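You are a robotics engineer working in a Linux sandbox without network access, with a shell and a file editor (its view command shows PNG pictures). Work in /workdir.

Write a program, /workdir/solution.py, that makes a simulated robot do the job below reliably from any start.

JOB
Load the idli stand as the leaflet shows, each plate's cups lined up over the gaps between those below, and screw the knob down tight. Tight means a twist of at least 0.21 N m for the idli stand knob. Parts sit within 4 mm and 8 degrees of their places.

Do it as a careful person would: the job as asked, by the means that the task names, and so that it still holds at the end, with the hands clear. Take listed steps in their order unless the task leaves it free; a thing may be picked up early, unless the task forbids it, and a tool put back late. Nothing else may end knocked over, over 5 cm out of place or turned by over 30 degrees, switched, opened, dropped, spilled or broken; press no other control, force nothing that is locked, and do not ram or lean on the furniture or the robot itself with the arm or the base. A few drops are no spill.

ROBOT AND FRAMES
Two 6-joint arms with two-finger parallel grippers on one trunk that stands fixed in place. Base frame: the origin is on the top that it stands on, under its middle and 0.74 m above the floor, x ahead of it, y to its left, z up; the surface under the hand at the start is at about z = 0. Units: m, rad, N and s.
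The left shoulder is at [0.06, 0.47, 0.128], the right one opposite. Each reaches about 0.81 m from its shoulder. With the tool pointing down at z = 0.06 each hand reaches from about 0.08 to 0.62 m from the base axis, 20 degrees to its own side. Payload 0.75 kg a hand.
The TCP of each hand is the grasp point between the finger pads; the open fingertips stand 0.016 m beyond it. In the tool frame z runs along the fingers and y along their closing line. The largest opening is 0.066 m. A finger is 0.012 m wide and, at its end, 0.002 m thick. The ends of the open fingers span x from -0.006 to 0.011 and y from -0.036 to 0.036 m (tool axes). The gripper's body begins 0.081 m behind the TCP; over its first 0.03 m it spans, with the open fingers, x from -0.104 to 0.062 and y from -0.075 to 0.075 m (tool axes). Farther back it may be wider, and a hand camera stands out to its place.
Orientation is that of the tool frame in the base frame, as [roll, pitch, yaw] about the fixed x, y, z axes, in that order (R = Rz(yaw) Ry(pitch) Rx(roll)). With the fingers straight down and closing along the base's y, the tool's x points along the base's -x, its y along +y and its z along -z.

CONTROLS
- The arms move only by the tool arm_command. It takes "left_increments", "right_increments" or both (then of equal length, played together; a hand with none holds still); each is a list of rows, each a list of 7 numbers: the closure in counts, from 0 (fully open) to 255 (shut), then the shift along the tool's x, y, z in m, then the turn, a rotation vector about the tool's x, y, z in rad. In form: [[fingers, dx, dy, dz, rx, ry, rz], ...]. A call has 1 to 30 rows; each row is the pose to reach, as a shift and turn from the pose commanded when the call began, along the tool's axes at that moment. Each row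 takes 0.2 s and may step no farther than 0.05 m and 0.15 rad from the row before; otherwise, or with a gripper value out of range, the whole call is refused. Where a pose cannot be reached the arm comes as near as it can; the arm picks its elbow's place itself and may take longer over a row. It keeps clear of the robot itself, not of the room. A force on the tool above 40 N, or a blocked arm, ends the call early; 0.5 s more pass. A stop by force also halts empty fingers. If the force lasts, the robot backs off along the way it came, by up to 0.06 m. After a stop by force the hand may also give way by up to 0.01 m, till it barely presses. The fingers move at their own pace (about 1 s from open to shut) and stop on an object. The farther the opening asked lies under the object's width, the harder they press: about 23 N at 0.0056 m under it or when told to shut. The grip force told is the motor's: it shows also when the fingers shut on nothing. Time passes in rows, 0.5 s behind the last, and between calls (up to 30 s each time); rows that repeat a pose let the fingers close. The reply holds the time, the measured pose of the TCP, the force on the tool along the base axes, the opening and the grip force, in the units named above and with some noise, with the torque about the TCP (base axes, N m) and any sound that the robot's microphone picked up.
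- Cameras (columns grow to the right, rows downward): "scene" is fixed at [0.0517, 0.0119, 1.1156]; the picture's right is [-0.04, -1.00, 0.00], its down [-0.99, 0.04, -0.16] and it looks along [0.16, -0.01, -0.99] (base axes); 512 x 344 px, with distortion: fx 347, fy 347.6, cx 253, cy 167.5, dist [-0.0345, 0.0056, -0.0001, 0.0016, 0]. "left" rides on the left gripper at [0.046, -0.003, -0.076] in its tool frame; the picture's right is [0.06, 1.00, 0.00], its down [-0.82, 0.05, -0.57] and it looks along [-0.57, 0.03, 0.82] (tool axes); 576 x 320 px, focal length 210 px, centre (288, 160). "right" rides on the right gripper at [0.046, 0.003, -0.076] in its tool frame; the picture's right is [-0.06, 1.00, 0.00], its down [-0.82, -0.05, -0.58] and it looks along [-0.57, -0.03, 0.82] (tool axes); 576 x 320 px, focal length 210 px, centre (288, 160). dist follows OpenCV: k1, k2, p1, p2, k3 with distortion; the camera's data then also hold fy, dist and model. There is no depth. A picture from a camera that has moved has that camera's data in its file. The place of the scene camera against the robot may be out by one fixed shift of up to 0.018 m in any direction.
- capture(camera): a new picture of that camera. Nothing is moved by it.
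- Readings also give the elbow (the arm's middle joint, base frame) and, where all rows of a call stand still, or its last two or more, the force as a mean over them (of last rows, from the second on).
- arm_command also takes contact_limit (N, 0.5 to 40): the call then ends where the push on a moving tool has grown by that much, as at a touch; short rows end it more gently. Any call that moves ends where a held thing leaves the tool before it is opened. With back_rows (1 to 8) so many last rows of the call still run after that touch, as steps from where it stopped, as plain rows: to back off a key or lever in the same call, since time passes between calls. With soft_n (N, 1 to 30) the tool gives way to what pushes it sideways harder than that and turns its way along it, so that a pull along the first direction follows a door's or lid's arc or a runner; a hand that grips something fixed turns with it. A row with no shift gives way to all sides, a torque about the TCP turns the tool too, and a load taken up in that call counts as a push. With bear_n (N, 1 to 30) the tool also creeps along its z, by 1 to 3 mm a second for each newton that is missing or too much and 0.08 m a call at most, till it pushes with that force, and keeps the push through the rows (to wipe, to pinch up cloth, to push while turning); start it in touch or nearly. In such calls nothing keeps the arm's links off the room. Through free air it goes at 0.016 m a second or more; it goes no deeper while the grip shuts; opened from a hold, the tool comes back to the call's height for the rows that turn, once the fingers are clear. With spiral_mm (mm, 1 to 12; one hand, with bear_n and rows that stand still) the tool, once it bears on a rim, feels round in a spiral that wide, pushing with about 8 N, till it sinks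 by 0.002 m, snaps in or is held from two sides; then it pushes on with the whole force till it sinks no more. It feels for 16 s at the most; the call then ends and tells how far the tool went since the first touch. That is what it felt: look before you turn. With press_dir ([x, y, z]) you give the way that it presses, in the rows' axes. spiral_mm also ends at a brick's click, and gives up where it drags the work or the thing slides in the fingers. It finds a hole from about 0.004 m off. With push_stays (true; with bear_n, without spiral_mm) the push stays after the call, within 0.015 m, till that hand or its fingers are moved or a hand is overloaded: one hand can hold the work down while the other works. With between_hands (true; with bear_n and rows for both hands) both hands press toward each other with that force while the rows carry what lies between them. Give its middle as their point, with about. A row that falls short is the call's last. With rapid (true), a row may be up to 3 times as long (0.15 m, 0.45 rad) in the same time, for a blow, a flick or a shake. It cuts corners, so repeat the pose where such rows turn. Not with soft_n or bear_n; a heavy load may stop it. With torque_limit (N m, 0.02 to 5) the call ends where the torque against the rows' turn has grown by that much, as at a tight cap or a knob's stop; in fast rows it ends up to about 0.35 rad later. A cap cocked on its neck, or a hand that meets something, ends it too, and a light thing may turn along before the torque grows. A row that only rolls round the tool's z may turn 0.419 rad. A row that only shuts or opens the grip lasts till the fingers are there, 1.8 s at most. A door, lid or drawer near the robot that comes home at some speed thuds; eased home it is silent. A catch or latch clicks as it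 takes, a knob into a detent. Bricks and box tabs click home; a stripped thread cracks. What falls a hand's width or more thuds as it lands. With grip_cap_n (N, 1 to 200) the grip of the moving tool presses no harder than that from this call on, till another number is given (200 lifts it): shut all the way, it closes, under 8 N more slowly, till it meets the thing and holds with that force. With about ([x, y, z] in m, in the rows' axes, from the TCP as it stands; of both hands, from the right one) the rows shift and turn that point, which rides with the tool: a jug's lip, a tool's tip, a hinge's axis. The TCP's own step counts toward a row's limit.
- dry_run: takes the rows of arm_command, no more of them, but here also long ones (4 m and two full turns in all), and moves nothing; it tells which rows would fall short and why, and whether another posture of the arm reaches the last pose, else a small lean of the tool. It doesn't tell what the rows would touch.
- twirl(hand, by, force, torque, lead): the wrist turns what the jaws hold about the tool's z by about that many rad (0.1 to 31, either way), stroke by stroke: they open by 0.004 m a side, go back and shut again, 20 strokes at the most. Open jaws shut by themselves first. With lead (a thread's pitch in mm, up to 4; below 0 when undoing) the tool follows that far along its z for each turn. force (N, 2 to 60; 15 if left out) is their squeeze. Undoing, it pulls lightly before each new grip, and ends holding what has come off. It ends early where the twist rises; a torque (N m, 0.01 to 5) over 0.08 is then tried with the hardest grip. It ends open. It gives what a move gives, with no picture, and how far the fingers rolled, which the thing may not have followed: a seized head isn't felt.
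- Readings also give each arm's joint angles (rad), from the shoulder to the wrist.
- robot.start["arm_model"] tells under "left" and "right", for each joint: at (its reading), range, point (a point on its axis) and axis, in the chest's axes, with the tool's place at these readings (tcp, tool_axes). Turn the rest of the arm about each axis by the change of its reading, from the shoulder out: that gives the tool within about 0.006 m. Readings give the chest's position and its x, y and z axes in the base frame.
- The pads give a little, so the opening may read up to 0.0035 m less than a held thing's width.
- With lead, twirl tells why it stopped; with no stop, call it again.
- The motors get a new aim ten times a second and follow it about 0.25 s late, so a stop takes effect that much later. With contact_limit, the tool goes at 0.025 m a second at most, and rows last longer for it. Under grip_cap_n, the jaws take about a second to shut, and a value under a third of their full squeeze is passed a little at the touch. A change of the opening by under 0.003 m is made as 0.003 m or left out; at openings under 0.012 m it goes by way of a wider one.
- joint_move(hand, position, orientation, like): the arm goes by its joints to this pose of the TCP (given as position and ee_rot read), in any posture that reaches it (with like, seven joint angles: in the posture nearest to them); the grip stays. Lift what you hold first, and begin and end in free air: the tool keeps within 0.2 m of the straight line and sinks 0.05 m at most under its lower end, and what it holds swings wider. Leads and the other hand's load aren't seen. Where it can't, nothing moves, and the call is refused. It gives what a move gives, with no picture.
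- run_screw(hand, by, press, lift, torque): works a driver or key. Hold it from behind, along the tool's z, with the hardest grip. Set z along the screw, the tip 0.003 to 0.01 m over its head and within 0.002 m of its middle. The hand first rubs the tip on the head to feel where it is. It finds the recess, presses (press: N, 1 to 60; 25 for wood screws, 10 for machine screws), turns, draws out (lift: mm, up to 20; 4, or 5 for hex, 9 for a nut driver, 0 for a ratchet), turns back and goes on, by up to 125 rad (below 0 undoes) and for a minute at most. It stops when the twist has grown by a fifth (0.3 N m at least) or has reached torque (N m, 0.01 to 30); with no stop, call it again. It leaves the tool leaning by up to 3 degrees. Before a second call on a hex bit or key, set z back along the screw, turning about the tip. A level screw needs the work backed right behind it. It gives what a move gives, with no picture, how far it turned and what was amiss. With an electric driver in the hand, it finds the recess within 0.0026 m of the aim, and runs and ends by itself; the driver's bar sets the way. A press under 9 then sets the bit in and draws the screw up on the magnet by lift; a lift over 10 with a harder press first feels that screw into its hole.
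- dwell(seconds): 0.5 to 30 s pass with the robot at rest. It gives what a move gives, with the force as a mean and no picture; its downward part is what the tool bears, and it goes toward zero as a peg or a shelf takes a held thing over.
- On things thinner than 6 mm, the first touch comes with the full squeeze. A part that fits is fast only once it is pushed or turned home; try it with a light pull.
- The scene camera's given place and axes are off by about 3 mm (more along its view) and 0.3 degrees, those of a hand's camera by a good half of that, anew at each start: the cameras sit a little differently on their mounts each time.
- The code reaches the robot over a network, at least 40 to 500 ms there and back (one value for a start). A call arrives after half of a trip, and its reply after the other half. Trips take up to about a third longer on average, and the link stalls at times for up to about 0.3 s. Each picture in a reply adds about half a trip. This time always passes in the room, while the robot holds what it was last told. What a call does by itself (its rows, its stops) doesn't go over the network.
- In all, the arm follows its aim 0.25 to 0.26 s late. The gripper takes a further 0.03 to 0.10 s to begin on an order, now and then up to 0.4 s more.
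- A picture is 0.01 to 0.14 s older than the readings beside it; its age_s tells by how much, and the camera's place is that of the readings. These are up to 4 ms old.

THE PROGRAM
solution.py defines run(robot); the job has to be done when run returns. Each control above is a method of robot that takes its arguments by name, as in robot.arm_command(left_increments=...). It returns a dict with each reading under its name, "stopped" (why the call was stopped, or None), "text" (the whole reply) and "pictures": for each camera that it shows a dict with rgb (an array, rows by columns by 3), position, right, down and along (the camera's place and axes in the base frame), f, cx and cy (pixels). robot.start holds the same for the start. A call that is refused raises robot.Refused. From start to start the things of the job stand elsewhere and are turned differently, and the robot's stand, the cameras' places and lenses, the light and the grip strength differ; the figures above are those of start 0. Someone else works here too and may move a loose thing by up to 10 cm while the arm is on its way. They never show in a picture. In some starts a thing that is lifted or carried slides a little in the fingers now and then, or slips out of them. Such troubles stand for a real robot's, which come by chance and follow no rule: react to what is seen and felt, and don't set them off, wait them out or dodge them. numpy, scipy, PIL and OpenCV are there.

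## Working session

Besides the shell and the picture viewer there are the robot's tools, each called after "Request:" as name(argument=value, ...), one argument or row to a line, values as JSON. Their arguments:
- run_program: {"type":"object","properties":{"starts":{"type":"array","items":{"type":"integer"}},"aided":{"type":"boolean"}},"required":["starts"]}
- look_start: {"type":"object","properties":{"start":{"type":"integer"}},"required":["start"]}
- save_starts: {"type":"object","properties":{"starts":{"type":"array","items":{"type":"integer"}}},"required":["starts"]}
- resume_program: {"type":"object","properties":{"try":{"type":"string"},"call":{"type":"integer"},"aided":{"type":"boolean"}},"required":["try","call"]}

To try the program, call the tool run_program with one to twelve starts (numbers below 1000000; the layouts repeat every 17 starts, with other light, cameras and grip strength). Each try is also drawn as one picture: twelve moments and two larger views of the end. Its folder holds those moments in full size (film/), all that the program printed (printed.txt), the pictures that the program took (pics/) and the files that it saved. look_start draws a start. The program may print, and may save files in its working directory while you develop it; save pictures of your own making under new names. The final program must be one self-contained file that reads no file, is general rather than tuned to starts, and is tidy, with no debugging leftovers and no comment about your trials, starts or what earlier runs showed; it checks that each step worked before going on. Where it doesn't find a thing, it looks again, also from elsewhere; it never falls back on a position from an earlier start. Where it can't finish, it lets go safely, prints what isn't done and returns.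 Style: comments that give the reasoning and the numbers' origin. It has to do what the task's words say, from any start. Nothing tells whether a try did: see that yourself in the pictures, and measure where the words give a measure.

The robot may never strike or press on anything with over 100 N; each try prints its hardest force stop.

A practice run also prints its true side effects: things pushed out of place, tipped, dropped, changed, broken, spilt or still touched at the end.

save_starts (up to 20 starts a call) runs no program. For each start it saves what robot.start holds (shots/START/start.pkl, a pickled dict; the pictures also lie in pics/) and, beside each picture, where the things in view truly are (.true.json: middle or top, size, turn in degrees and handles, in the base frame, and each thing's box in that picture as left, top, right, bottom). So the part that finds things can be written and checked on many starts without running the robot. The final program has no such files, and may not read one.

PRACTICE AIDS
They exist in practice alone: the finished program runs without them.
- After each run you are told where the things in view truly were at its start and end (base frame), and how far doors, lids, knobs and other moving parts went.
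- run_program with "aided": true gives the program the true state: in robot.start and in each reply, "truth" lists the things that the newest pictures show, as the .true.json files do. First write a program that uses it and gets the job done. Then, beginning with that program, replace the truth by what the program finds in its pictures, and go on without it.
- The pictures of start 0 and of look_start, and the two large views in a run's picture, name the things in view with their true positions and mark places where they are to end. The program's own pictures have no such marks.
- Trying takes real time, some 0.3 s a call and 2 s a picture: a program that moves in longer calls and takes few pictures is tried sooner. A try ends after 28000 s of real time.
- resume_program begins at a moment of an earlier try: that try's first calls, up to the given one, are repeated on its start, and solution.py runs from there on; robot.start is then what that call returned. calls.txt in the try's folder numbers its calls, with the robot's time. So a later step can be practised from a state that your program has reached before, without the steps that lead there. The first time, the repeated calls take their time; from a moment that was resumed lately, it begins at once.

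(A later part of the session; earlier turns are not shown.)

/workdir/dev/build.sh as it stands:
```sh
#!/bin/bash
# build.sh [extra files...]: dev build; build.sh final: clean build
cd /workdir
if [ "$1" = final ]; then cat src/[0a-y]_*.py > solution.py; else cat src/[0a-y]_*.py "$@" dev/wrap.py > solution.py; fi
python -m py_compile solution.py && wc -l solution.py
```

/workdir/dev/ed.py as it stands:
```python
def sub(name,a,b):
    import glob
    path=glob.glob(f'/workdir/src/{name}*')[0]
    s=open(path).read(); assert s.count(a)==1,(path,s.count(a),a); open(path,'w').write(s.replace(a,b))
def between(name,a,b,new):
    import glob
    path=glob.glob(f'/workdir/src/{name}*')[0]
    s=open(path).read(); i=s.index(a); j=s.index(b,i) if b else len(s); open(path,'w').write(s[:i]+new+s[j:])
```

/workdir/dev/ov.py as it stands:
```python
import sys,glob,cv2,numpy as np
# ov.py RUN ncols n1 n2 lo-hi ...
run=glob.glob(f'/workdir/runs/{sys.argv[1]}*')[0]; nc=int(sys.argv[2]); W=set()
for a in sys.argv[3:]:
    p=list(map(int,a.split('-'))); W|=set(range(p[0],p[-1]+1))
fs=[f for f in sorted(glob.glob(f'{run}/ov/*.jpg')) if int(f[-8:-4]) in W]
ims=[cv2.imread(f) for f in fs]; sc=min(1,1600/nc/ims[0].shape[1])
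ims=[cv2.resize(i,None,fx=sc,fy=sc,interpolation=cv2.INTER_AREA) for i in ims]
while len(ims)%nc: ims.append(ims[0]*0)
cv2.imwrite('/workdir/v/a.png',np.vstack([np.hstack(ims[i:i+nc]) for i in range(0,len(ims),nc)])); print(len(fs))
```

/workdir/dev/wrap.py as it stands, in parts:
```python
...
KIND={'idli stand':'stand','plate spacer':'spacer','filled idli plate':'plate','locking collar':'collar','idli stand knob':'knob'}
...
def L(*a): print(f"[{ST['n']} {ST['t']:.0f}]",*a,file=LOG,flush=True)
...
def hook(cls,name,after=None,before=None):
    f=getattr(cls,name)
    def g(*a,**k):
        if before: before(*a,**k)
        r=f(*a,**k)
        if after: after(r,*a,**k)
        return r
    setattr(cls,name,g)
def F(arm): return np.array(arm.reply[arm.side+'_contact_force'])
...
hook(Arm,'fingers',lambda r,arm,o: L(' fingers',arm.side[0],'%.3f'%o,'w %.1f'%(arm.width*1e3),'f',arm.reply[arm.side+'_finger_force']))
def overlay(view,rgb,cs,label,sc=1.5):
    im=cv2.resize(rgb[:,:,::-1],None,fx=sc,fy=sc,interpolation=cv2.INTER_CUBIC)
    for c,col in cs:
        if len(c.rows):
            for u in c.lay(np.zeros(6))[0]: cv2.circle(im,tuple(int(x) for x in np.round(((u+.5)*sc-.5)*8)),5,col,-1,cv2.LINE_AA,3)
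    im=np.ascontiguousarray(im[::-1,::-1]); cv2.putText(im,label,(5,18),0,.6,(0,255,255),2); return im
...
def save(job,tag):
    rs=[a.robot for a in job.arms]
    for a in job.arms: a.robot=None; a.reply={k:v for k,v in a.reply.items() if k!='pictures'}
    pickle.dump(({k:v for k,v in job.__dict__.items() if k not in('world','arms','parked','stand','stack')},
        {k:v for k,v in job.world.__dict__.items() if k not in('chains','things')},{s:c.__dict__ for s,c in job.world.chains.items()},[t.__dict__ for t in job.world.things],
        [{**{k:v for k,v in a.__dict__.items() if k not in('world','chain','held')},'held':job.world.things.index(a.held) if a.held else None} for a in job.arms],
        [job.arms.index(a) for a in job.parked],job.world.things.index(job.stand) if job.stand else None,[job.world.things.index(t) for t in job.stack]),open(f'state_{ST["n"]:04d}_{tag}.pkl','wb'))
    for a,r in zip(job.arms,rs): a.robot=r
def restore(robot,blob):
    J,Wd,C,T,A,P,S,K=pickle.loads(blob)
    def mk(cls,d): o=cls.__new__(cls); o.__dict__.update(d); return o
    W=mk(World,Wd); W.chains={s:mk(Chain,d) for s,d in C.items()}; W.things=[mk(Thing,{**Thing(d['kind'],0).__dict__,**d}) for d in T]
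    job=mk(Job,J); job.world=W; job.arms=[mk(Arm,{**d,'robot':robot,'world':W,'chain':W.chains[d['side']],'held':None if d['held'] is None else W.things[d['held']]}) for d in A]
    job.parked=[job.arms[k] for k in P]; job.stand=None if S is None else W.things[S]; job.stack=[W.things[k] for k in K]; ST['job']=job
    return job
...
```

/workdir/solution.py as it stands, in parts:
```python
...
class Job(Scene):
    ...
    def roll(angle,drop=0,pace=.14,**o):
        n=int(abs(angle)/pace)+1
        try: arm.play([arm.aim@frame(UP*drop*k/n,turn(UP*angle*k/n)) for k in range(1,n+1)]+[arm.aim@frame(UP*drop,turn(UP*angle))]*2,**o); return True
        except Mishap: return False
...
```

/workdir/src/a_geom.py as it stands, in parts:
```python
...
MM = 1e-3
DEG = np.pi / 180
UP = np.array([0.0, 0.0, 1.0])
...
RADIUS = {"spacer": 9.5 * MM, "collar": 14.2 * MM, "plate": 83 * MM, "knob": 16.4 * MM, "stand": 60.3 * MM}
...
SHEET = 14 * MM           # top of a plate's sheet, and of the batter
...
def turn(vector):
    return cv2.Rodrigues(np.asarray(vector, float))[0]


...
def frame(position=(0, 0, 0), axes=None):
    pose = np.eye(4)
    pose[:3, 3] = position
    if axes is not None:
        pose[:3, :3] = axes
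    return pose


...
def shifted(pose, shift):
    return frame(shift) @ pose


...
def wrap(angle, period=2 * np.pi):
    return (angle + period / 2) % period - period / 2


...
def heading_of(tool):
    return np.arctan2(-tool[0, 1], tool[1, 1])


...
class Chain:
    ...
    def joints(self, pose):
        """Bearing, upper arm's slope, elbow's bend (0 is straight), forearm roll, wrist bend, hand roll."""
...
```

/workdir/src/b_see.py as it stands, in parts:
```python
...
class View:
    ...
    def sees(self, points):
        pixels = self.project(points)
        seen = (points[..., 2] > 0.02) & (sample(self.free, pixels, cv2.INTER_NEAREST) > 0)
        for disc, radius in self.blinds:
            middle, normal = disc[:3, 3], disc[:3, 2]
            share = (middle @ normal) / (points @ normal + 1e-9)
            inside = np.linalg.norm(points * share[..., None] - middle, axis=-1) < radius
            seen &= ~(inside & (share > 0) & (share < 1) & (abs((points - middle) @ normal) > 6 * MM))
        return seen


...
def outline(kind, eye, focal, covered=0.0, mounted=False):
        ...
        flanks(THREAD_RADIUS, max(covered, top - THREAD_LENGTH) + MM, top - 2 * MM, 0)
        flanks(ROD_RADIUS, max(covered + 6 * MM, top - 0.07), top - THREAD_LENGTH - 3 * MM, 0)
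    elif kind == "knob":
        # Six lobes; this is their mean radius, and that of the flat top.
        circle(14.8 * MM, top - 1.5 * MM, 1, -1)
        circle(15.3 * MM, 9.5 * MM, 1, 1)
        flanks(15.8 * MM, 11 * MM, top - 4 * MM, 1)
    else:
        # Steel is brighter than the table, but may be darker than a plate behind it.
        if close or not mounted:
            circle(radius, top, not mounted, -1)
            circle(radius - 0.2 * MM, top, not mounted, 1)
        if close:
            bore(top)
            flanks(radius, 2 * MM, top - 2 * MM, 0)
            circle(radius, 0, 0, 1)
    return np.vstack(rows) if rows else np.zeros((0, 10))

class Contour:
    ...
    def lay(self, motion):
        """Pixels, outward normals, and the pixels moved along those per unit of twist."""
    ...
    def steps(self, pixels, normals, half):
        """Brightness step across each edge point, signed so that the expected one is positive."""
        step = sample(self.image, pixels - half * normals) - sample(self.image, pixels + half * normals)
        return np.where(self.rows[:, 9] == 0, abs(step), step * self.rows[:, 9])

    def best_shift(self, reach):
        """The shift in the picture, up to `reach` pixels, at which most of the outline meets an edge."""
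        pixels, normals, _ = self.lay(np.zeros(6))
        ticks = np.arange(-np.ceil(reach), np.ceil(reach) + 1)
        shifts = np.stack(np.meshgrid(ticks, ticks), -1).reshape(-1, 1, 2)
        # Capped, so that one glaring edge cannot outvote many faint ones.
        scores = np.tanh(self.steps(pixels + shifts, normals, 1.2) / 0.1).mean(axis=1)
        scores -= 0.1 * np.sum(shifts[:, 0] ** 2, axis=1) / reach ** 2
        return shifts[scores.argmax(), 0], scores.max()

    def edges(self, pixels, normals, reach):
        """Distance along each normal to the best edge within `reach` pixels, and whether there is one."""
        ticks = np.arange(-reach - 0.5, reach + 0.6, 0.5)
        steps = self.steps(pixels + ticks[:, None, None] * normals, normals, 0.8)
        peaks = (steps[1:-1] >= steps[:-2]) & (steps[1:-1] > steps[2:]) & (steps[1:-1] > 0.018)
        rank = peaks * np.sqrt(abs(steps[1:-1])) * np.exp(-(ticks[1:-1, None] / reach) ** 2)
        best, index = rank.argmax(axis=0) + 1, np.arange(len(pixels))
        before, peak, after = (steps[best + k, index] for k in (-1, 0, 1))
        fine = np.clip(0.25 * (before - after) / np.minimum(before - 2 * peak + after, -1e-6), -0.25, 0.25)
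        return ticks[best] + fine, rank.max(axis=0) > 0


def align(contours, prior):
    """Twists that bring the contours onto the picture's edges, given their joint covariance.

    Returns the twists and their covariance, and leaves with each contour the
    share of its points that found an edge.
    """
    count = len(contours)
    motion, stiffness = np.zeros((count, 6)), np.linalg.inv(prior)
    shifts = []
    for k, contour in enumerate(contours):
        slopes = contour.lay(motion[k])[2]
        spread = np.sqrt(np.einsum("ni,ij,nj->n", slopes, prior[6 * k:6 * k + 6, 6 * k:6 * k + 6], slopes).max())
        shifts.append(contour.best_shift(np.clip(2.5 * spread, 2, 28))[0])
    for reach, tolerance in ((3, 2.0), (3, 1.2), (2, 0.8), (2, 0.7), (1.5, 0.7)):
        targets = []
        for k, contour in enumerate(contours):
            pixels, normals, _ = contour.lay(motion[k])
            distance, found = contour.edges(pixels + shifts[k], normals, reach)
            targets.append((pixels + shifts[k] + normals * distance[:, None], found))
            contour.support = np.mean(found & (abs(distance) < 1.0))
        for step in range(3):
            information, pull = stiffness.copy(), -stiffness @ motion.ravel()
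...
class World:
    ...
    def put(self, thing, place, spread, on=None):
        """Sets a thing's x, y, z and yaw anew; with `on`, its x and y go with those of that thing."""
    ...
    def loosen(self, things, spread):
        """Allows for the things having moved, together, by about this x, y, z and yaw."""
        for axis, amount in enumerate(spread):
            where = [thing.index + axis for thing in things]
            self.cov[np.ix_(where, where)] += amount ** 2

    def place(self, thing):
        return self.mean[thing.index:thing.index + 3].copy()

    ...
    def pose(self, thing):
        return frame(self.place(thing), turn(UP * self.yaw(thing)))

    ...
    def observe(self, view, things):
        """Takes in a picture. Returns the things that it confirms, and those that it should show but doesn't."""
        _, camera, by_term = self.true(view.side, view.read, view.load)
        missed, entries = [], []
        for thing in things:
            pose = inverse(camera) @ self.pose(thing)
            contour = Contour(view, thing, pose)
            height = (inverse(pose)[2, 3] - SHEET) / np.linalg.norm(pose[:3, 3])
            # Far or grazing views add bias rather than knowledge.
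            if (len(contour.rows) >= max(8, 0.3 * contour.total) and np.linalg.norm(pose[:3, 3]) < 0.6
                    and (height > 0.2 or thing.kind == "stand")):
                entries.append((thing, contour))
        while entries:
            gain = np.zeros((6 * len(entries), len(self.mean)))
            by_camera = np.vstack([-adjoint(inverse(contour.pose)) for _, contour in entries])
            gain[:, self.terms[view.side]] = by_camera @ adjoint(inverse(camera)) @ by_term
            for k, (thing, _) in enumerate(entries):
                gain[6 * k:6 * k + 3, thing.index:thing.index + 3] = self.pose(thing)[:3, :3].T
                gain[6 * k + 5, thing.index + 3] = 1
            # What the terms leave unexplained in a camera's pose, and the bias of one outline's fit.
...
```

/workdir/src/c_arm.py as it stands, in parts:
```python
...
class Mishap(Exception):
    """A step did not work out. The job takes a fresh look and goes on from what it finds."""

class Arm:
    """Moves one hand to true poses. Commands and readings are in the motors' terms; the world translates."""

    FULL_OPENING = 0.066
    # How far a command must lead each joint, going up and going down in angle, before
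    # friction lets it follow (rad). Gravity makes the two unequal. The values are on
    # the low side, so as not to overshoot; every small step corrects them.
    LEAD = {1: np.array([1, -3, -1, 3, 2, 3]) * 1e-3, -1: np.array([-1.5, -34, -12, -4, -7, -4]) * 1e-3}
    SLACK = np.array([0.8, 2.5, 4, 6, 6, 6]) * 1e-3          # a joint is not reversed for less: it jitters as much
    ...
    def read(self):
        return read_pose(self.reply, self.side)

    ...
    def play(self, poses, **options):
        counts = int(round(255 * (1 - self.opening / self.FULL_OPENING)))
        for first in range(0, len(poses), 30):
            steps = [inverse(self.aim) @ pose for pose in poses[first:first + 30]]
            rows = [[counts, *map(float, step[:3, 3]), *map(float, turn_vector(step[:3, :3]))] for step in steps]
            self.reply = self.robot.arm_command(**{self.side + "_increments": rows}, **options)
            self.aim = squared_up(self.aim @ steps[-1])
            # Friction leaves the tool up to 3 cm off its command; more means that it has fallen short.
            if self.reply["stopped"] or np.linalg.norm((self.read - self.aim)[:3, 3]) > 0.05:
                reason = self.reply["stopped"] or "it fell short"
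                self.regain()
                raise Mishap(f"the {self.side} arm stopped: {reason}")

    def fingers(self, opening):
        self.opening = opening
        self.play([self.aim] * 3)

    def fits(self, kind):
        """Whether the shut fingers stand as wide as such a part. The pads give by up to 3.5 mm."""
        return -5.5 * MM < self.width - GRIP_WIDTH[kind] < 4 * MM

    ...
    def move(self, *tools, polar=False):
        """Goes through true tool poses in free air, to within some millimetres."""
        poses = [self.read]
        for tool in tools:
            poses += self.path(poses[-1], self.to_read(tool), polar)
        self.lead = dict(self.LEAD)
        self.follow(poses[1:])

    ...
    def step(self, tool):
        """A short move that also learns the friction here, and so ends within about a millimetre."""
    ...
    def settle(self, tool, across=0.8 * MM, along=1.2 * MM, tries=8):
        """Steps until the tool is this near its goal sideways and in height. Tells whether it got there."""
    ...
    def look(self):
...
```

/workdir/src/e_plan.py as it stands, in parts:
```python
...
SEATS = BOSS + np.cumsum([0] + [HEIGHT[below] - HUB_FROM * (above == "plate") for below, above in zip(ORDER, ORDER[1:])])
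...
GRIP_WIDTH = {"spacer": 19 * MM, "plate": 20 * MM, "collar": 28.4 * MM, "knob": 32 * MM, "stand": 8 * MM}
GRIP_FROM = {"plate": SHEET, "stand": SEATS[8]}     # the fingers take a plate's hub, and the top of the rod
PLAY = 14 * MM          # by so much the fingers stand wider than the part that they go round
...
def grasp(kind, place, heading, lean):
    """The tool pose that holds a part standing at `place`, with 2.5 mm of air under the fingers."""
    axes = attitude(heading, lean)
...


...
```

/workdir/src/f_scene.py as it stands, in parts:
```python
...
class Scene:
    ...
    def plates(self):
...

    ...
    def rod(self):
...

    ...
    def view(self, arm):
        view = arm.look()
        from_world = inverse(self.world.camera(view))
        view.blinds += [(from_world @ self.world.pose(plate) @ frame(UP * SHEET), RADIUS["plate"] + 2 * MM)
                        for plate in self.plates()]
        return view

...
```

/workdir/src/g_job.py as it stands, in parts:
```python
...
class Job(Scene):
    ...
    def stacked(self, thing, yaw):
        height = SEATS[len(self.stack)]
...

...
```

```bash
cd /workdir && grep -v "fingers\|  step" runs/017_start5/trace.txt | cut -c1-250 | tail -70
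```

```text
[25 808] fwd [245.5  35.6 171.6] [-5.   8.8  1.5] 0.05 w 0.0291 q5 -2.395 aim 2.403 st [0.246, 0.032] y-95.0 t0 | pl 0.113 y-138.0 t0 | co 0.14 y121.0 t0 | kn 0.154 y180.0 t0
[26 810] open [245.9  35.3 171.6] [-8.1 15.5 -4.5] 0.04 w 0.0499 q5 -2.403 aim 2.403 st [0.246, 0.032] y-95.0 t0 | pl 0.113 y-138.0 t0 | co 0.14 y121.0 t0 | kn 0.154 y180.0 t0
[27 810]  look l dtool [0.01 0.   0.01] seen pl*59 kn*64(0.8) missed co*44
[29 815] rolled [246.3  34.7 170.6] [-4.4  9.8 -3.5] 0.01 w 0.0499 q5 2.398 aim -2.400 st [0.246, 0.032] y-95.0 t0 | pl 0.113 y-138.0 t0 | co 0.14 y121.0 t0 | kn 0.154 y180.0 t0
[30 815]  look l dtool [-0.    0.02 -0.03] seen pl*57 kn*52 missed co*46
[30 815] KNOB [244.04  34.83 154.19] rod [244.18  34.91   0.  ] yaw -47.71383106650293
[33 820] shut [244.5  35.  172. ] [  8.7 -15.6   1.5] -0.04 w 0.0294 q5 2.402 aim -2.397 st [0.246, 0.032] y-95.0 t0 | pl 0.113 y-138.0 t0 | co 0.14 y121.0 t0 | kn 0.154 y-179.0 t0
[34 825] fwd [244.7  36.5 171.6] [ 4.3 -8.7  0.2] 0.04 w 0.0291 q5 0.003 aim 0.003 st [0.246, 0.032] y-95.0 t0 | pl 0.113 y-138.0 t0 | co 0.14 y121.0 t0 | kn 0.154 y44.0 t0
[35 829] fwd [244.1  35.7 171. ] [  9.  -19.9   6.1] 0.06 w 0.0291 q5 -2.398 aim 2.403 st [0.245, 0.032] y-97.0 t0 | pl 0.113 y-139.0 t0 | co 0.14 y120.0 t0 | kn 0.153 y-93.0 t0
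[36 831] open [244.   35.6 170.6] [  6.2 -14.8   3.8] 0.01 w 0.0502 q5 -2.402 aim 2.403 st [0.245, 0.032] y-97.0 t0 | pl 0.113 y-139.0 t0 | co 0.14 y120.0 t0 | kn 0.153 y-93.0 t0
[37 831]  look l dtool [ 0.   -0.    0.02] seen pl*57(1.4) kn*62(1.5) missed co*35(1.4)
[39 836] rolled [243.   35.8 171.7] [  4.8 -12.8   2.8] -0.02 w 0.0502 q5 2.396 aim -2.400 st [0.245, 0.032] y-97.0 t0 | pl 0.113 y-139.0 t0 | co 0.14 y120.0 t0 | kn 0.153 y-93.0 t0
[40 836]  look l dtool [-0.01  0.02 -0.05] seen pl*55 kn*52 missed co*48
[40 836] KNOB [242.52  35.25 153.26] rod [242.66  35.33   0.  ] yaw -48.969722728288964
[46 844] shut [243.2  35.5 171.5] [-2.3  4.9  2. ] 0.04 w 0.0294 q5 2.396 aim -2.396 st [0.245, 0.032] y-97.0 t0 | pl 0.113 y-139.0 t0 | co 0.14 y120.0 t0 | kn 0.153 y-92.0 t0
[47 849] fwd [244.   36.4 171.2] [-4.7 10.7 -0.3] 0.07 w 0.0294 q5 -0.003 aim 0.004 st [0.245, 0.032] y-97.0 t0 | pl 0.113 y-140.0 t0 | co 0.14 y119.0 t0 | kn 0.153 y133.0 t0
[48 853] fwd [246.3  35.  170.3] [-3.5 10.4 -0.7] 0.04 w 0.0291 q5 -2.398 aim 2.404 st [0.247, 0.032] y-98.0 t0 | pl 0.113 y-141.0 t0 | co 0.14 y118.0 t0 | kn 0.152 y-3.0 t0
[49 855] open [246.5  34.5 170. ] [-3.2  9.  -2.3] -0.05 w 0.0502 q5 -2.405 aim 2.404 st [0.247, 0.032] y-98.0 t0 | pl 0.113 y-141.0 t0 | co 0.14 y118.0 t0 | kn 0.152 y-3.0 t0
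[50 855]  look l dtool [0.01 0.01 0.01] seen pl*56(1.7) kn*69(1.9) missed co*43(1.7)
[52 860] rolled [245.8  34.9 168.6] [-3.3  8.5 -3.2] -0.04 w 0.0502 q5 2.395 aim -2.400 st [0.247, 0.032] y-98.0 t0 | pl 0.113 y-141.0 t0 | co 0.14 y118.0 t0 | kn 0.152 y-3.0 t0
[53 860]  look l dtool [-0.01 -0.   -0.  ] seen pl*54 kn*62 missed co*46
[53 860] KNOB [244.2   34.84 152.26] rod [244.35  34.92   0.  ] yaw -50.82103375508685
[59 868] shut [245.1  35.4 171.2] [ 3.2 -3.8  0.2] -0.01 w 0.0298 q5 2.398 aim -2.395 st [0.247, 0.032] y-98.0 t0 | pl 0.113 y-141.0 t0 | co 0.14 y118.0 t0 | kn 0.152 y-2.0 t0
[60 873] fwd [244.9  36.2 170.9] [ 5.6 -9.   0.9] 0.07 w 0.0294 q5 -0.002 aim 0.005 st [0.246, 0.032] y-98.0 t0 | pl 0.113 y-141.0 t0 | co 0.14 y118.0 t0 | kn 0.152 y-137.0 t0
[61 878] fwd [244.1  35.7 170.5] [ 4.1 -7.6  0.4] 0.08 w 0.0291 q5 -2.395 aim 2.405 st [0.245, 0.032] y-100.0 t0 | pl 0.113 y-143.0 t0 | co 0.14 y116.0 t0 | kn 0.151 y87.0 t0
[62 880] open [243.8  35.6 170.7] [ 4.4 -9.5  0.3] 0.06 w 0.0502 q5 -2.398 aim 2.405 st [0.245, 0.032] y-100.0 t0 | pl 0.113 y-143.0 t0 | co 0.14 y116.0 t0 | kn 0.151 y87.0 t0
[63 880]  look l dtool [ 0.01 -0.    0.02] seen pl*58(1.2) kn*63(1.4) missed co*38(1.2)
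[65 885] rolled [243.4  35.6 171.8] [  4.6 -12.4   2.7] -0.03 w 0.0502 q5 2.4 aim -2.400 st [0.245, 0.032] y-100.0 t0 | pl 0.113 y-143.0 t0 | co 0.14 y116.0 t0 | kn 0.151 y87.0 t0
[66 885]  look l dtool [-0.01  0.   -0.01] seen pl*59 kn*58 missed co*47
[66 885] KNOB [242.92  34.93 151.41] rod [243.05  35.     0.  ] yaw -52.17608914437573
[69 889] shut [243.5  35.3 170.1] [-3.3 11.7  0.1] -0.04 w 0.0298 q5 2.4 aim -2.398 st [0.245, 0.032] y-100.0 t0 | pl 0.113 y-143.0 t0 | co 0.14 y116.0 t0 | kn 0.151 y88.0 t0
[70 895] fwd [244.8  36.1 169.4] [-1.1  8.2  2.3] 0.03 w 0.0291 q5 0.003 aim 0.002 st [0.247, 0.031] y-101.0 t0 | pl 0.113 y-144.0 t0 | co 0.14 y115.0 t0 | kn 0.151 y-46.0 t0
[71 900] fwd [246.4  34.5 168.9] [-0.9  7.5  0.6] 0.04 w 0.0291 q5 -2.396 aim 2.402 st [0.247, 0.031] y-101.0 t0 | pl 0.113 y-144.0 t0 | co 0.14 y115.0 t0 | kn 0.151 y177.0 t0
[72 902] open [244.6  33.9 168.8] [-2.   6.7 -0.8] 0.07 w 0.0502 q5 -2.398 aim 2.402 st [0.247, 0.031] y-101.0 t0 | pl 0.113 y-144.0 t0 | co 0.14 y115.0 t0 | kn 0.151 y177.0 t0
[73 902]  look l dtool [0.   0.01 0.01] seen pl*54(1.5) co*52(1.4) kn*61(1.8) missed 
[75 907] rolled [243.1  33.4 166.4] [ 2.7 -5.8  6. ] -0.04 w 0.0502 q5 2.395 aim -2.400 st [0.247, 0.031] y-101.0 t0 | pl 0.113 y-144.0 t0 | co 0.14 y115.0 t0 | kn 0.151 y177.0 t0
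[76 907]  look l dtool [-0.   -0.01  0.03] seen pl*54 co*53 kn*55 missed 
[76 907] KNOB [244.36  34.15 150.27] rod [244.49  34.24   0.  ] yaw -53.71670742325148
[82 915] shut [244.8  34.4 168.4] [-7.5 14.9 -0.1] 0.01 w 0.0294 q5 2.388 aim -2.388 st [0.247, 0.031] y-101.0 t0 | pl 0.113 y-144.0 t0 | co 0.14 y115.0 t0 | kn 0.151 y178.0 t0
[83 920] fwd [246.5  35.5 167.9] [-4.4 12.7 -0.1] 0.06 w 0.0291 q5 -0.005 aim 0.012 st [0.248, 0.031] y-103.0 t0 | pl 0.113 y-146.0 t0 | co 0.14 y113.0 t0 | kn 0.15 y44.0 t0
[84 924] fwd [247.6  34.4 167.5] [-2.6  8.8  0.5] 0.07 w 0.0291 q5 -2.4 aim 2.412 st [0.248, 0.031] y-103.0 t0 | pl 0.113 y-146.0 t0 | co 0.14 y113.0 t0 | kn 0.15 y-93.0 t0
[85 926] open [247.2  34.3 167.2] [ 1.3 -1.1  3.9] 0.01 w 0.0502 q5 -2.402 aim 2.412 st [0.248, 0.031] y-103.0 t0 | pl 0.113 y-146.0 t0 | co 0.14 y113.0 t0 | kn 0.15 y-93.0 t0
[86 926]  look l dtool [0.01 0.01 0.01] seen pl*57(1.5) kn*59(1.7) missed co*46(1.5)
[88 931] rolled [246.6  34.1 165.9] [-4.8  9.3 -3. ] -0.02 w 0.0502 q5 2.393 aim -2.400 st [0.248, 0.031] y-103.0 t0 | pl 0.113 y-146.0 t0 | co 0.14 y113.0 t0 | kn 0.15 y-93.0 t0
[89 931]  look l dtool [0.01 0.   0.01] seen pl*57 kn*61 missed co*37
[89 931] KNOB [245.76  33.74 149.47] rod [245.88  33.83   0.  ] yaw -55.07334026397685
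[95 939] shut [246.7  34.2 165.2] [-0.8  4.9  2.2] -0.01 w 0.0285 q5 2.393 aim -2.391 st [0.248, 0.031] y-103.0 t0 | pl 0.113 y-146.0 t0 | co 0.14 y113.0 t0 | kn 0.15 y-92.0 t0
[96 944] fwd [246.3  35.8 164.4] [-0.7  2.7  7.1] 0.02 w 0.0278 q5 -0.005 aim 0.009 st [0.248, 0.031] y-103.0 t0 | pl 0.113 y-146.0 t0 | co 0.14 y65.0 t0 | kn 0.149 y135.0 t0
[97 948] TEXT arm_command ['stopped in row 14 (left hand): the torque grew by the amount asked; the commanded pose is now the measured one']
[98 949] MISHAP the left arm stopped: stopped in row 14 (left hand): the torque grew by the amount asked; the commanded pose is now the measured one
[98 949] fwd [248.4  34.8 164. ] [-1.1  2.7  7.3] -0.02 w 0.0275 q5 -1.749 aim 1.750 st [0.248, 0.031] y-103.0 t0 | pl 0.113 y-147.0 t0 | co 0.14 y-32.0 t0 | kn 0.149 y36.0 t0
[99 950] fine [248.4  34.8 164. ] [-0.8  1.2  7.1] 0.12 w 0.0275 q5 -1.749 aim 1.760 st [0.248, 0.031] y-103.0 t0 | pl 0.113 y-147.0 t0 | co 0.14 y-32.0 t0 | kn 0.149 y36.0 t0
[100 951] fine [248.4  34.8 164. ] [-0.7  0.4  7.9] 0.13 w 0.0275 q5 -1.756 aim 1.770 st [0.248, 0.031] y-103.0 t0 | pl 0.113 y-147.0 t0 | co 0.14 y-32.0 t0 | kn 0.149 y36.0 t0
[101 952] fine [248.5  34.8 164. ] [-0.8  0.6  7.3] 0.22 w 0.0275 q5 -1.77 aim 1.780 st [0.248, 0.031] y-103.0 t0 | pl 0.113 y-148.0 t0 | co 0.14 y-32.0 t0 | kn 0.149 y35.0 t0
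[102 954] fine [248.5  34.8 164. ] [-0.5  0.8  7. ] 0.15 w 0.0275 q5 -1.775 aim 1.790 st [0.248, 0.031] y-103.0 t0 | pl 0.113 y-148.0 t0 | co 0.14 y-32.0 t0 | kn 0.149 y35.0 t0
[103 955] fine [248.5  34.8 163.9] [-2.3  0.7  6.9] 0.28 w 0.0275 q5 -1.785 aim 1.800 st [0.248, 0.031] y-103.0 t0 | pl 0.113 y-148.0 t0 | co 0.14 y-33.0 t0 | kn 0.149 y34.0 t0
[104 956] fine [248.5  34.8 163.9] [-0.6  0.9  6.4] 0.2 w 0.0275 q5 -1.791 aim 1.810 st [0.248, 0.031] y-103.0 t0 | pl 0.113 y-148.0 t0 | co 0.14 y-33.0 t0 | kn 0.149 y34.0 t0
[105 958] fine [248.5  34.7 163.9] [-4.4 10.8  3. ] 0.21 w 0.0275 q5 -1.801 aim 1.820 st [0.248, 0.031] y-103.0 t0 | pl 0.113 y-148.0 t0 | co 0.14 y-33.0 t0 | kn 0.149 y33.0 t0
[106 959] fine [248.5  34.7 163.9] [-5.1 10.9  3.3] 0.25 w 0.0275 q5 -1.81 aim 1.830 st [0.248, 0.031] y-103.0 t0 | pl 0.113 y-149.0 t0 | co 0.14 y-34.0 t0 | kn 0.149 y33.0 t0
[107 960] fine [248.5  34.7 163.9] [-0.9  1.8  7.7] 0.11 w 0.0275 q5 -1.827 aim 1.840 st [0.248, 0.031] y-103.0 t0 | pl 0.113 y-149.0 t0 | co 0.14 y-34.0 t0 | kn 0.149 y32.0 t0
[108 961] fine [248.5  34.7 163.9] [-1.2  1.4  8.2] 0.15 w 0.0275 q5 -1.84 aim 1.850 st [0.248, 0.031] y-103.0 t0 | pl 0.113 y-149.0 t0 | co 0.14 y-34.0 t0 | kn 0.149 y31.0 t0
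[109 962] fine [248.6  34.7 163.9] [-1.1  1.6  6.8] 0.14 w 0.0275 q5 -1.848 aim 1.860 st [0.248, 0.031] y-103.0 t0 | pl 0.113 y-149.0 t0 | co 0.14 y-34.0 t0 | kn 0.149 y31.0 t0
[110 964] fine [248.6  34.6 163.9] [-0.6  1.4  7.6] 0.11 w 0.0275 q5 -1.861 aim 1.870 st [0.248, 0.031] y-103.0 t0 | pl 0.113 y-149.0 t0 | co 0.14 y-34.0 t0 | kn 0.149 y30.0 t0
[111 965] fine [248.6  34.6 163.9] [ 0.9 -2.8  9.2] 0.13 w 0.0275 q5 -1.871 aim 1.880 st [0.248, 0.031] y-103.0 t0 | pl 0.113 y-149.0 t0 | co 0.14 y-34.0 t0 | kn 0.149 y29.0 t0
[112 966] fine [248.6  34.6 163.8] [-0.5  1.4  6.8] 0.12 w 0.0275 q5 -1.88 aim 1.890 st [0.248, 0.031] y-103.0 t0 | pl 0.113 y-149.0 t0 | co 0.14 y-34.0 t0 | kn 0.149 y29.0 t0
[113 969] open [248.3  34.6 164. ] [-4.   9.4 -4.2] 0.01 w 0.0496 q5 -1.88 aim 1.890 st [0.248, 0.031] y-103.0 t0 | pl 0.113 y-149.0 t0 | co 0.14 y-34.0 t0 | kn 0.149 y29.0 t0
[114 969]  look l dtool [0. 0. 0.] seen kn*66(0.8) missed co*13 pl*18
[114 969] KNOB [246.13  33.94 148.75] rod [246.25  34.02   0.  ] yaw -55.068771460799404
[115 970]  move l [248.3   34.56 193.96] miss [ 0.84 -1.6  -2.16] q [-1.17  0.63  0.89  0.    1.61  1.88] 
[115 970] END real 210 cpu 2
```

```bash
cd /workdir && wc -l runs/017_start5/calls.txt; tail -3 runs/017_start5/calls.txt | cut -c1-200; grep "  step" runs/017_start5/trace.txt | tail -28 | cut -c1-150; python dev/ov.py 017_start5 2 86 89 114
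```

```text
619 runs/017_start5/calls.txt
617 968.7 s arm_command
618 968.8 s capture
619 970.5 s arm_command
[19 794]   step l z 173.6 miss [0.19 0.73 0.78] [ 0.11 -0.2  -0.12] F [  7.3 -16.8   5.3] w 50.2 
[20 795]   step l z 173.6 miss [-0.01  0.83  0.78] [ 0.11 -0.2  -0.12] F [  7.1 -15.3   4.7] w 50.2 
[21 796]   step l z 173.6 miss [ 0.29  0.72 -0.73] [ 0.01 -0.29 -0.18] F [-0.4 -3.7  6.2] w 50.2 
[22 798]   step l z 173.6 miss [ 0.38  0.82 -1.02] [ 0.11 -0.2  -0.18] F [-6.3 14.8 -5.5] w 50.2 
[31 817]   step l z 175.2 miss [ 0.44  0.07 -1.68] [ 0.26 -0.07 -0.16] F [ 0.9 -2.9 -6.8] w 49.9 
[32 818]   step l z 172.7 miss [-0.46  0.35 -0.79] [ 0.15 -0.03 -0.11] F [  8.  -19.5   5.2] w 49.9 
[41 837]   step l z 174.3 miss [ 0.37 -0.16 -0.78] [ 0.04 -0.17  0.01] F [-5.5 17.3 -5.3] w 50.2 
[42 839]   step l z 171.8 miss [-0.54  1.32 -0.95] [ 0.51 -0.03 -0.29] F [ 1.2 -3.1  5.6] w 50.2 
[43 840]   step l z 171.8 miss [-0.04  1.62 -1.36] [ 0.55  0.08 -0.23] F [-0.1 -0.3  3.7] w 50.2 
[44 841]   step l z 171.8 miss [-0.05  2.41 -2.65] [ 0.73  0.09 -0.23] F [ 1.4 -4.9  5.2] w 50.2 
[45 842]   step l z 171.8 miss [ 1.06  0.53 -0.27] [ 0.31 -0.08  0.06] F [-6.8 14.  -5.4] w 50.2 
[54 862]   step l z 173.3 miss [ 1.15 -0.42 -1.58] [ 0.25 -0.05  0.01] F [ 0.   0.8 -8.1] w 50.2 
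[55 863]   step l z 170.8 miss [ 1.15 -0.43  0.11] [ 0.03 -0.16  0.01] F [  8.8 -20.5   4.6] w 50.2 
[56 864]   step l z 170.8 miss [ 0.65  0.56 -0.19] [ 0.07 -0.05  0.  ] F [  8.8 -20.7   4.1] w 50.2 
[57 866]   step l z 170.8 miss [ 0.55  0.66 -0.09] [ 0.03 -0.16  0.  ] F [  8.5 -18.8   4. ] w 50.2 
[58 867]   step l z 170.8 miss [0.45 0.66 0.21] [ 0.03 -0.16  0.  ] F [ 2.9 -5.3 -2.7] w 50.2 
[67 886]   step l z 172.4 miss [-0.14  0.37 -1.72] [ 0.06 -0.04 -0.06] F [-7.  18.2 -6.4] w 50.2 
[68 888]   step l z 169.9 miss [-0.04  0.17  0.28] [ 0.19 -0.03  0.05] F [-2.   7.   0.3] w 50.2 
[77 908]   step l z 171.3 miss [1.6  1.75 0.75] [ 0.24 -0.02 -0.05] F [ 0.3 -0.4 -7.3] w 50.2 
[78 910]   step l z 168.8 miss [ 1.1   0.92 -1.17] [ 0.02 -0.13  0.06] F [  7.4 -17.7   3.4] w 50.2 
[79 911]   step l z 168.8 miss [ 0.13 -1.27  1.62] [-0.38 -0.41  0.07] F [ 0.4  1.9 -7.3] w 50.2 
[80 912]   step l z 168.8 miss [ 0.23 -1.27  2.11] [-0.51 -0.43  0.07] F [ 3.1 -8.5 -2.3] w 50.2 
[81 913]   step l z 168.8 miss [0.51 0.23 0.04] [ 0.06 -0.02 -0.05] F [-5.8 11.7 -3.3] w 50.2 
[90 932]   step l z 170.5 miss [ 1.13 -0.53 -0.04] [ 0.13 -0.17  0.13] F [-0.5 -1.1 -7.7] w 50.2 
[91 934]   step l z 168.0 miss [1.13 0.26 2.55] [-0.19 -0.36  0.13] F [  8.2 -20.5   3.9] w 50.2 
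[92 935]   step l z 168.0 miss [1.03 0.65 0.06] [ 0.03 -0.26  0.12] F [-1.2  0.   4.7] w 50.2 
[93 936]   step l z 168.0 miss [ 1.12  0.75 -0.34] [ 0.07 -0.15  0.12] F [-1.2  0.9  3.4] w 50.2 
[94 938]   step l z 168.0 miss [ 0.52  0.34 -1.84] [ 0.22 -0.08  0.06] F [-0.7  5.4  1.4] w 50.2 
3
```

View /workdir/v/a.png

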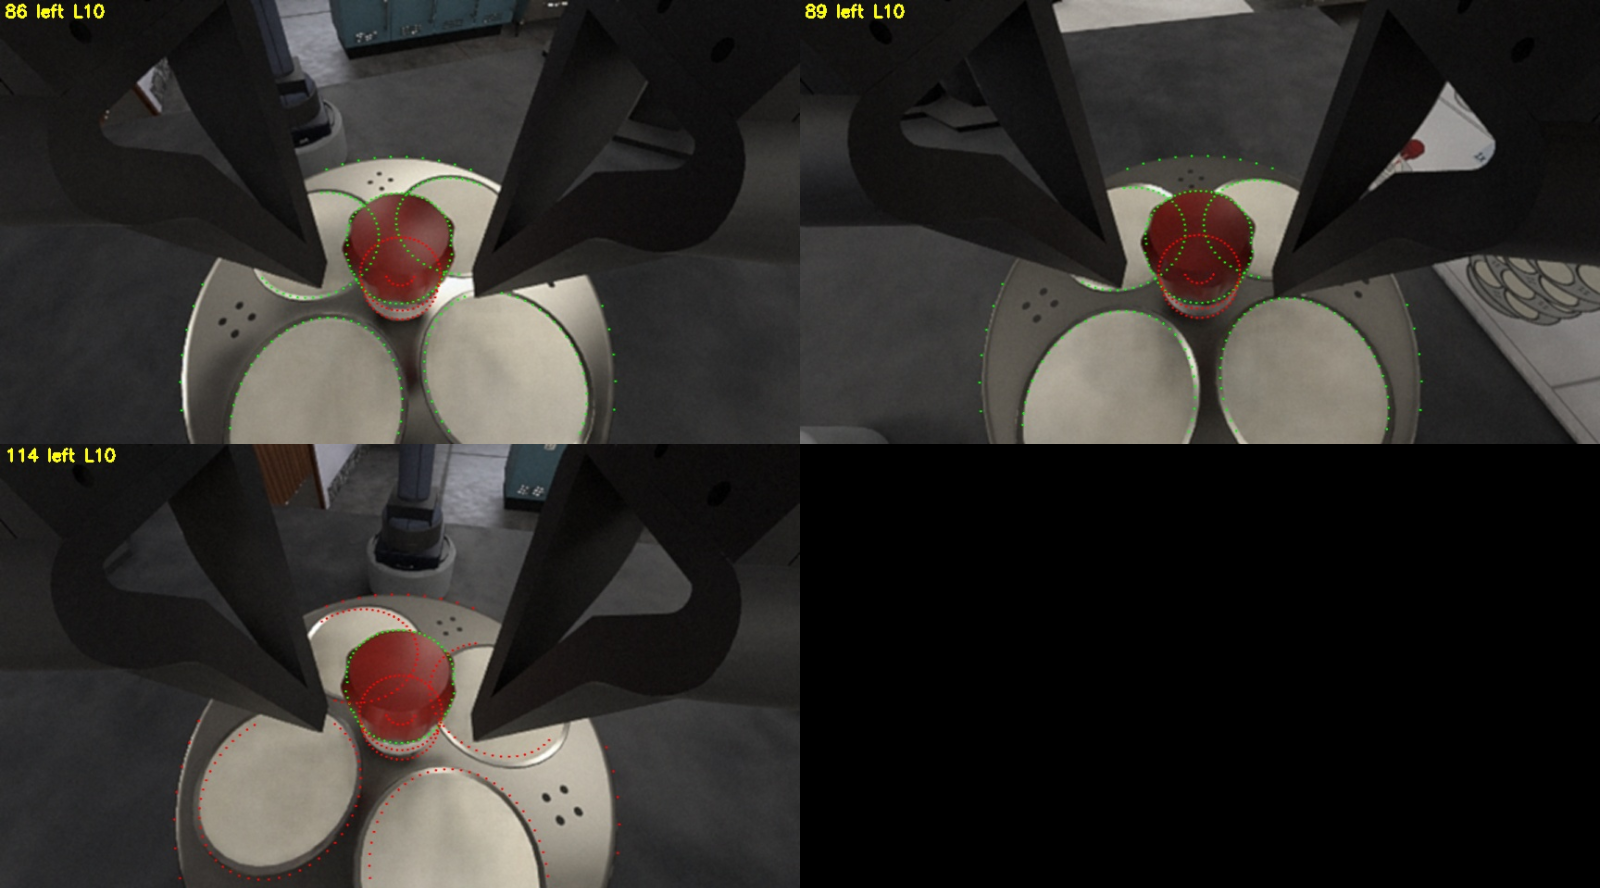

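```bash
cd /workdir && python - <<'EOF'
exec(open('dev/ed.py').read())
# coarse search also over a plate's yaw
between('b_','    def best_shift(self, reach):','    def edges(self',
'''    def search(self, prior):
        """The yaw and the shift in the picture at which most of the outline meets an edge, given the twist's covariance."""
        slopes, yaws = self.lay(np.zeros(6))[2], [0.0]
        if self.kind == "plate":
            # Steps of 0.04 rad move a cup by under 2 mm.
            yaws = 0.04 * np.array(sorted(range(-5, 6), key=abs)[:1 + 2 * int(2.5 * np.sqrt(prior[5, 5]) / 0.04)])
        reach = np.clip(2.5 * np.sqrt(np.einsum("ni,ij,nj->n", slopes, prior, slopes).max()), 2, 28)
        ticks = np.arange(-np.ceil(reach), np.ceil(reach) + 1)
        shifts = np.stack(np.meshgrid(ticks, ticks), -1).reshape(-1, 1, 2)
        found = []
        for yaw in yaws:
            pixels, normals, _ = self.lay(np.eye(6)[5] * yaw)
            # Capped, so that one glaring edge cannot outvote many faint ones.
            scores = np.tanh(self.steps(pixels + shifts, normals, 1.2) / 0.1).mean(axis=1)
            scores -= 0.1 * np.sum(shifts[:, 0] ** 2, axis=1) / reach ** 2
            found.append((yaw, shifts[scores.argmax(), 0], scores.max()))
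        return max(found, key=lambda option: option[2])[:2]

''')
between('b_','    shifts = []\n    for k, contour','    for reach, tolerance',
'''    motion[:, 5], shifts = zip(*(contour.search(prior[6 * k:6 * k + 6, 6 * k:6 * k + 6])
                                 for k, contour in enumerate(contours)))
''')
sub('b_','''            if (len(contour.rows) >= max(8, 0.3 * contour.total) and np.linalg.norm(pose[:3, 3]) < 0.6
                    and (height > 0.2 or thing.kind == "stand")):
''','''            fair = thing.kind == "stand" or height > 0.2 and len(contour.rows) >= 0.3 * contour.total
            if fair and len(contour.rows) >= 8 and np.linalg.norm(pose[:3, 3]) < 0.6:
''')
# the knob hides the collar and part of the top plate
sub('f_','''        view.blinds += [(from_world @ self.world.pose(plate) @ frame(UP * SHEET), RADIUS["plate"] + 2 * MM)
                        for plate in self.plates()]
''','''        view.blinds += [(from_world @ self.world.pose(thing) @ frame(UP * SHEET), RADIUS[thing.kind] + 3 * MM)
                        for thing in self.stack if thing.kind in ("plate", "knob")]
''')
sub('b_','''    else:
        # Steel is brighter''','''    elif not covered:
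        # Steel is brighter''')
sub('b_','''            seen &= ~(inside & (share > 0) & (share < 1) & (abs((points - middle) @ normal) > 6 * MM))''',
'''            seen &= ~(inside & (share > 0) & (share < 1) & (abs((points - middle) @ normal) > 6 * MM))''')
sub('c_','''    def fits(self, kind):''','''    def roll(self, angle, sink=0.0, pace=0.14, **options):
        """Turns the hand about its own axis and feeds it along that. Tells whether it went all the way."""
        # In calls of under half a turn, beyond which a rotation vector would be ambiguous.
        calls = int(abs(angle) / 2.6) + 1
        count = int(abs(angle) / calls / pace) + 1
        for _ in range(calls):
            rows = [self.aim @ frame(UP * sink * share, turn(UP * angle * share))
                    for share in np.arange(1, count + 1) / count / calls]
            try:
                self.play(rows + rows[-1:] * 2, **options)
            except Stopped as stop:
                if "torque" not in str(stop):
                    raise
                return False
        return True

    def fits(self, kind):''')
sub('c_','''class Arm:''','''class Stopped(Mishap):
    """A move ended early."""


class Arm:''')
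sub('c_','raise Mishap(f"the {self.side} arm stopped: {reason}")','raise Stopped(f"the {self.side} arm stopped: {reason}")')
sub('e_','GRIP_FROM = {"plate": SHEET, "stand": SEATS[8]}     # the fingers take a plate\'s hub, and the top of the rod',
 '# The fingers take a plate\'s hub, the top of the rod, and the knob well above the collar that it will meet.\nGRIP_FROM = {"plate": SHEET, "stand": SEATS[8], "knob": 4 * MM}')
EOF
grep -n "blinds" src/*.py | cut -c1-170
cat > dev/x2.py <<'EOF'

def run(robot):
    job=restore(robot,open('/workdir/runs/015_start5/state_0504_screw.pkl','rb').read())
    arm=[a for a in job.arms if a.held][0]; s=arm.side; W=job.world; knob=arm.held
    arm.step(shifted(arm.tool,-UP*2*MM)); arm.step(shifted(arm.tool,-UP*2*MM))
    arm.held=None; job.stacked(knob,0); W.put(knob,[*job.rod[:2],.156,0],[.3*MM,.3*MM,2*MM,0],job.stand)
    for st in range(12):
        arm.fingers(0.05)
        W.loosen([job.stand]+job.stack,[1.5*MM,1.5*MM,0,.03]); W.loosen([knob],[0,0,1*MM,0])
        job.look(arm)
        arm.roll(-2.4-arm.chain.joints(arm.aim)[5],0,.4)
        job.look(arm); L('KNOB',W.place(knob)*1e3,'rod',job.rod*1e3,'yaw',W.yaw(job.marker)/DEG)
        tool=grasp('knob',job.rod+UP*W.place(knob)[2],heading_of(arm.tool),0)
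        arm.step(shifted(tool,UP*2.5*MM)); arm.settle(tool,.8*MM,1.5*MM,tries=4)
        arm.fingers(0); save(job,'stroke')
        if W.place(knob)[2]<.1498: break
        if not arm.roll(4.8,1.6*MM,torque_limit=0.15): break
    for k in range(45):
        arm.roll(0.12,0.04*MM)
        if arm.reply[s+'_ft_torque'][2]>.3: break
    arm.fingers(0.05)
    W.loosen([job.stand]+job.stack,[1.5*MM,1.5*MM,0,.1]); W.loosen([knob],[0,0,1*MM,0])
    job.look(arm); L('KNOB',W.place(knob)*1e3,'rod',job.rod*1e3,'yaw',W.yaw(job.marker)/DEG)
    arm.move(shifted(arm.tool,UP*.03))
EOF
python - <<'EOF'
s=open('/workdir/dev/wrap.py').read()
s=s.replace("def overlay(view","""def _roll(ok,arm,angle,*a,**k):
    r=arm.reply; s=arm.side; rod=ST['job'].rod
    T=sorted([t for t in ST['truth'] if np.hypot(t['centre'][0]-rod[0],t['centre'][1]-rod[1])<.03 and t['name']!='plate spacer'],key=lambda t:t['foot_top_z'][0])
    L(' roll %.2f'%angle,ok,(arm.tool[:3,3]*1e3).round(1),F(arm),'T',r[s+'_ft_torque'][2],'w',r[s+'_width'],'q5',r[s+'_joint angles'][-1],'aim %.3f'%arm.chain.joints(arm.aim)[5],' | '.join(f"{KIND[t['name']][:2]} {t['centre'][:2] if t['name']=='idli stand' else t['foot_top_z'][0]} y{t['yaw']:.0f}"+(f" t{t['tilt']}" if t['tilt'] else '') for t in T))
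hook(Arm,'roll',_roll)
def overlay(view""",1)
open('/workdir/dev/wrap.py','w').write(s)
EOF
dev/build.sh dev/x2.py
```

```text
src/b_see.py:28:        self.blinds = []     # discs that hide what is behind them: (pose in the camera's frame, radius)
src/b_see.py:37:        for disc, radius in self.blinds:
src/b_see.py:205:    view.blinds = []
src/c_arm.py:187:            view.blinds.append((self.grip @ frame(UP * SHEET), RADIUS[kind] + 3 * MM) if kind == "plate" else
src/f_scene.py:56:        view.blinds += [(from_world @ self.world.pose(thing) @ frame(UP * SHEET), RADIUS[thing.kind] + 3 * MM)
src/f_scene.py:153:            view.blinds = []
1468 solution.py
```

Request:
resume_program(
  try="runs/015_start5",
  call=504,
  aided=true,
)

```text
start 5: the program ran to its end; ended at 996 s after 141 calls; force stops 0; side effects: none; picture: runs/018_start5/film.png
truly, at the start (base frame, m): idli stand middle [0.248, 0.034, 0.081], turned -93.0 degrees; plate spacer middle [0.37, 0.045, 0.009], turned -161.0 degrees; filled idli plate middle [0.358, 0.27, 0.014], turned -98.0 degrees; plate spacer middle [0.144, 0.05, 0.009], turned -139.0 degrees; filled idli plate middle [0.34, -0.154, 0.014], turned -104.0 degrees; plate spacer middle [0.405, 0.12, 0.009], turned -44.0 degrees; filled idli plate middle [0.189, 0.308, 0.014], turned -95.0 degrees; plate spacer middle [0.109, -0.25, 0.009], turned 115.0 degrees; filled idli plate middle [0.234, -0.321, 0.014], turned -93.0 degrees; locking collar middle [0.122, 0.156, 0.005], turned -118.0 degrees; idli stand knob middle [0.141, -0.018, 0.013], turned -73.0 degrees; idli stand leaflet middle [0.568, 0.015, 0.133], turned -89.0 degrees
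truly, at the end (base frame, m): idli stand middle [0.243, 0.036, 0.081], turned -115.0 degrees; filled idli plate middle [0.242, 0.036, 0.062], turned -69.0 degrees; filled idli plate middle [0.242, 0.036, 0.03], turned -23.0 degrees; filled idli plate middle [0.243, 0.036, 0.094], turned 156.0 degrees; filled idli plate middle [0.244, 0.036, 0.126], turned -159.0 degrees; locking collar middle [0.244, 0.036, 0.144], turned 100.0 degrees; idli stand knob middle [0.243, 0.036, 0.162], turned -36.0 degrees; idli stand leaflet middle [0.568, 0.015, 0.133], turned -89.0 degrees
calls 141 t 995.7 level 10
```

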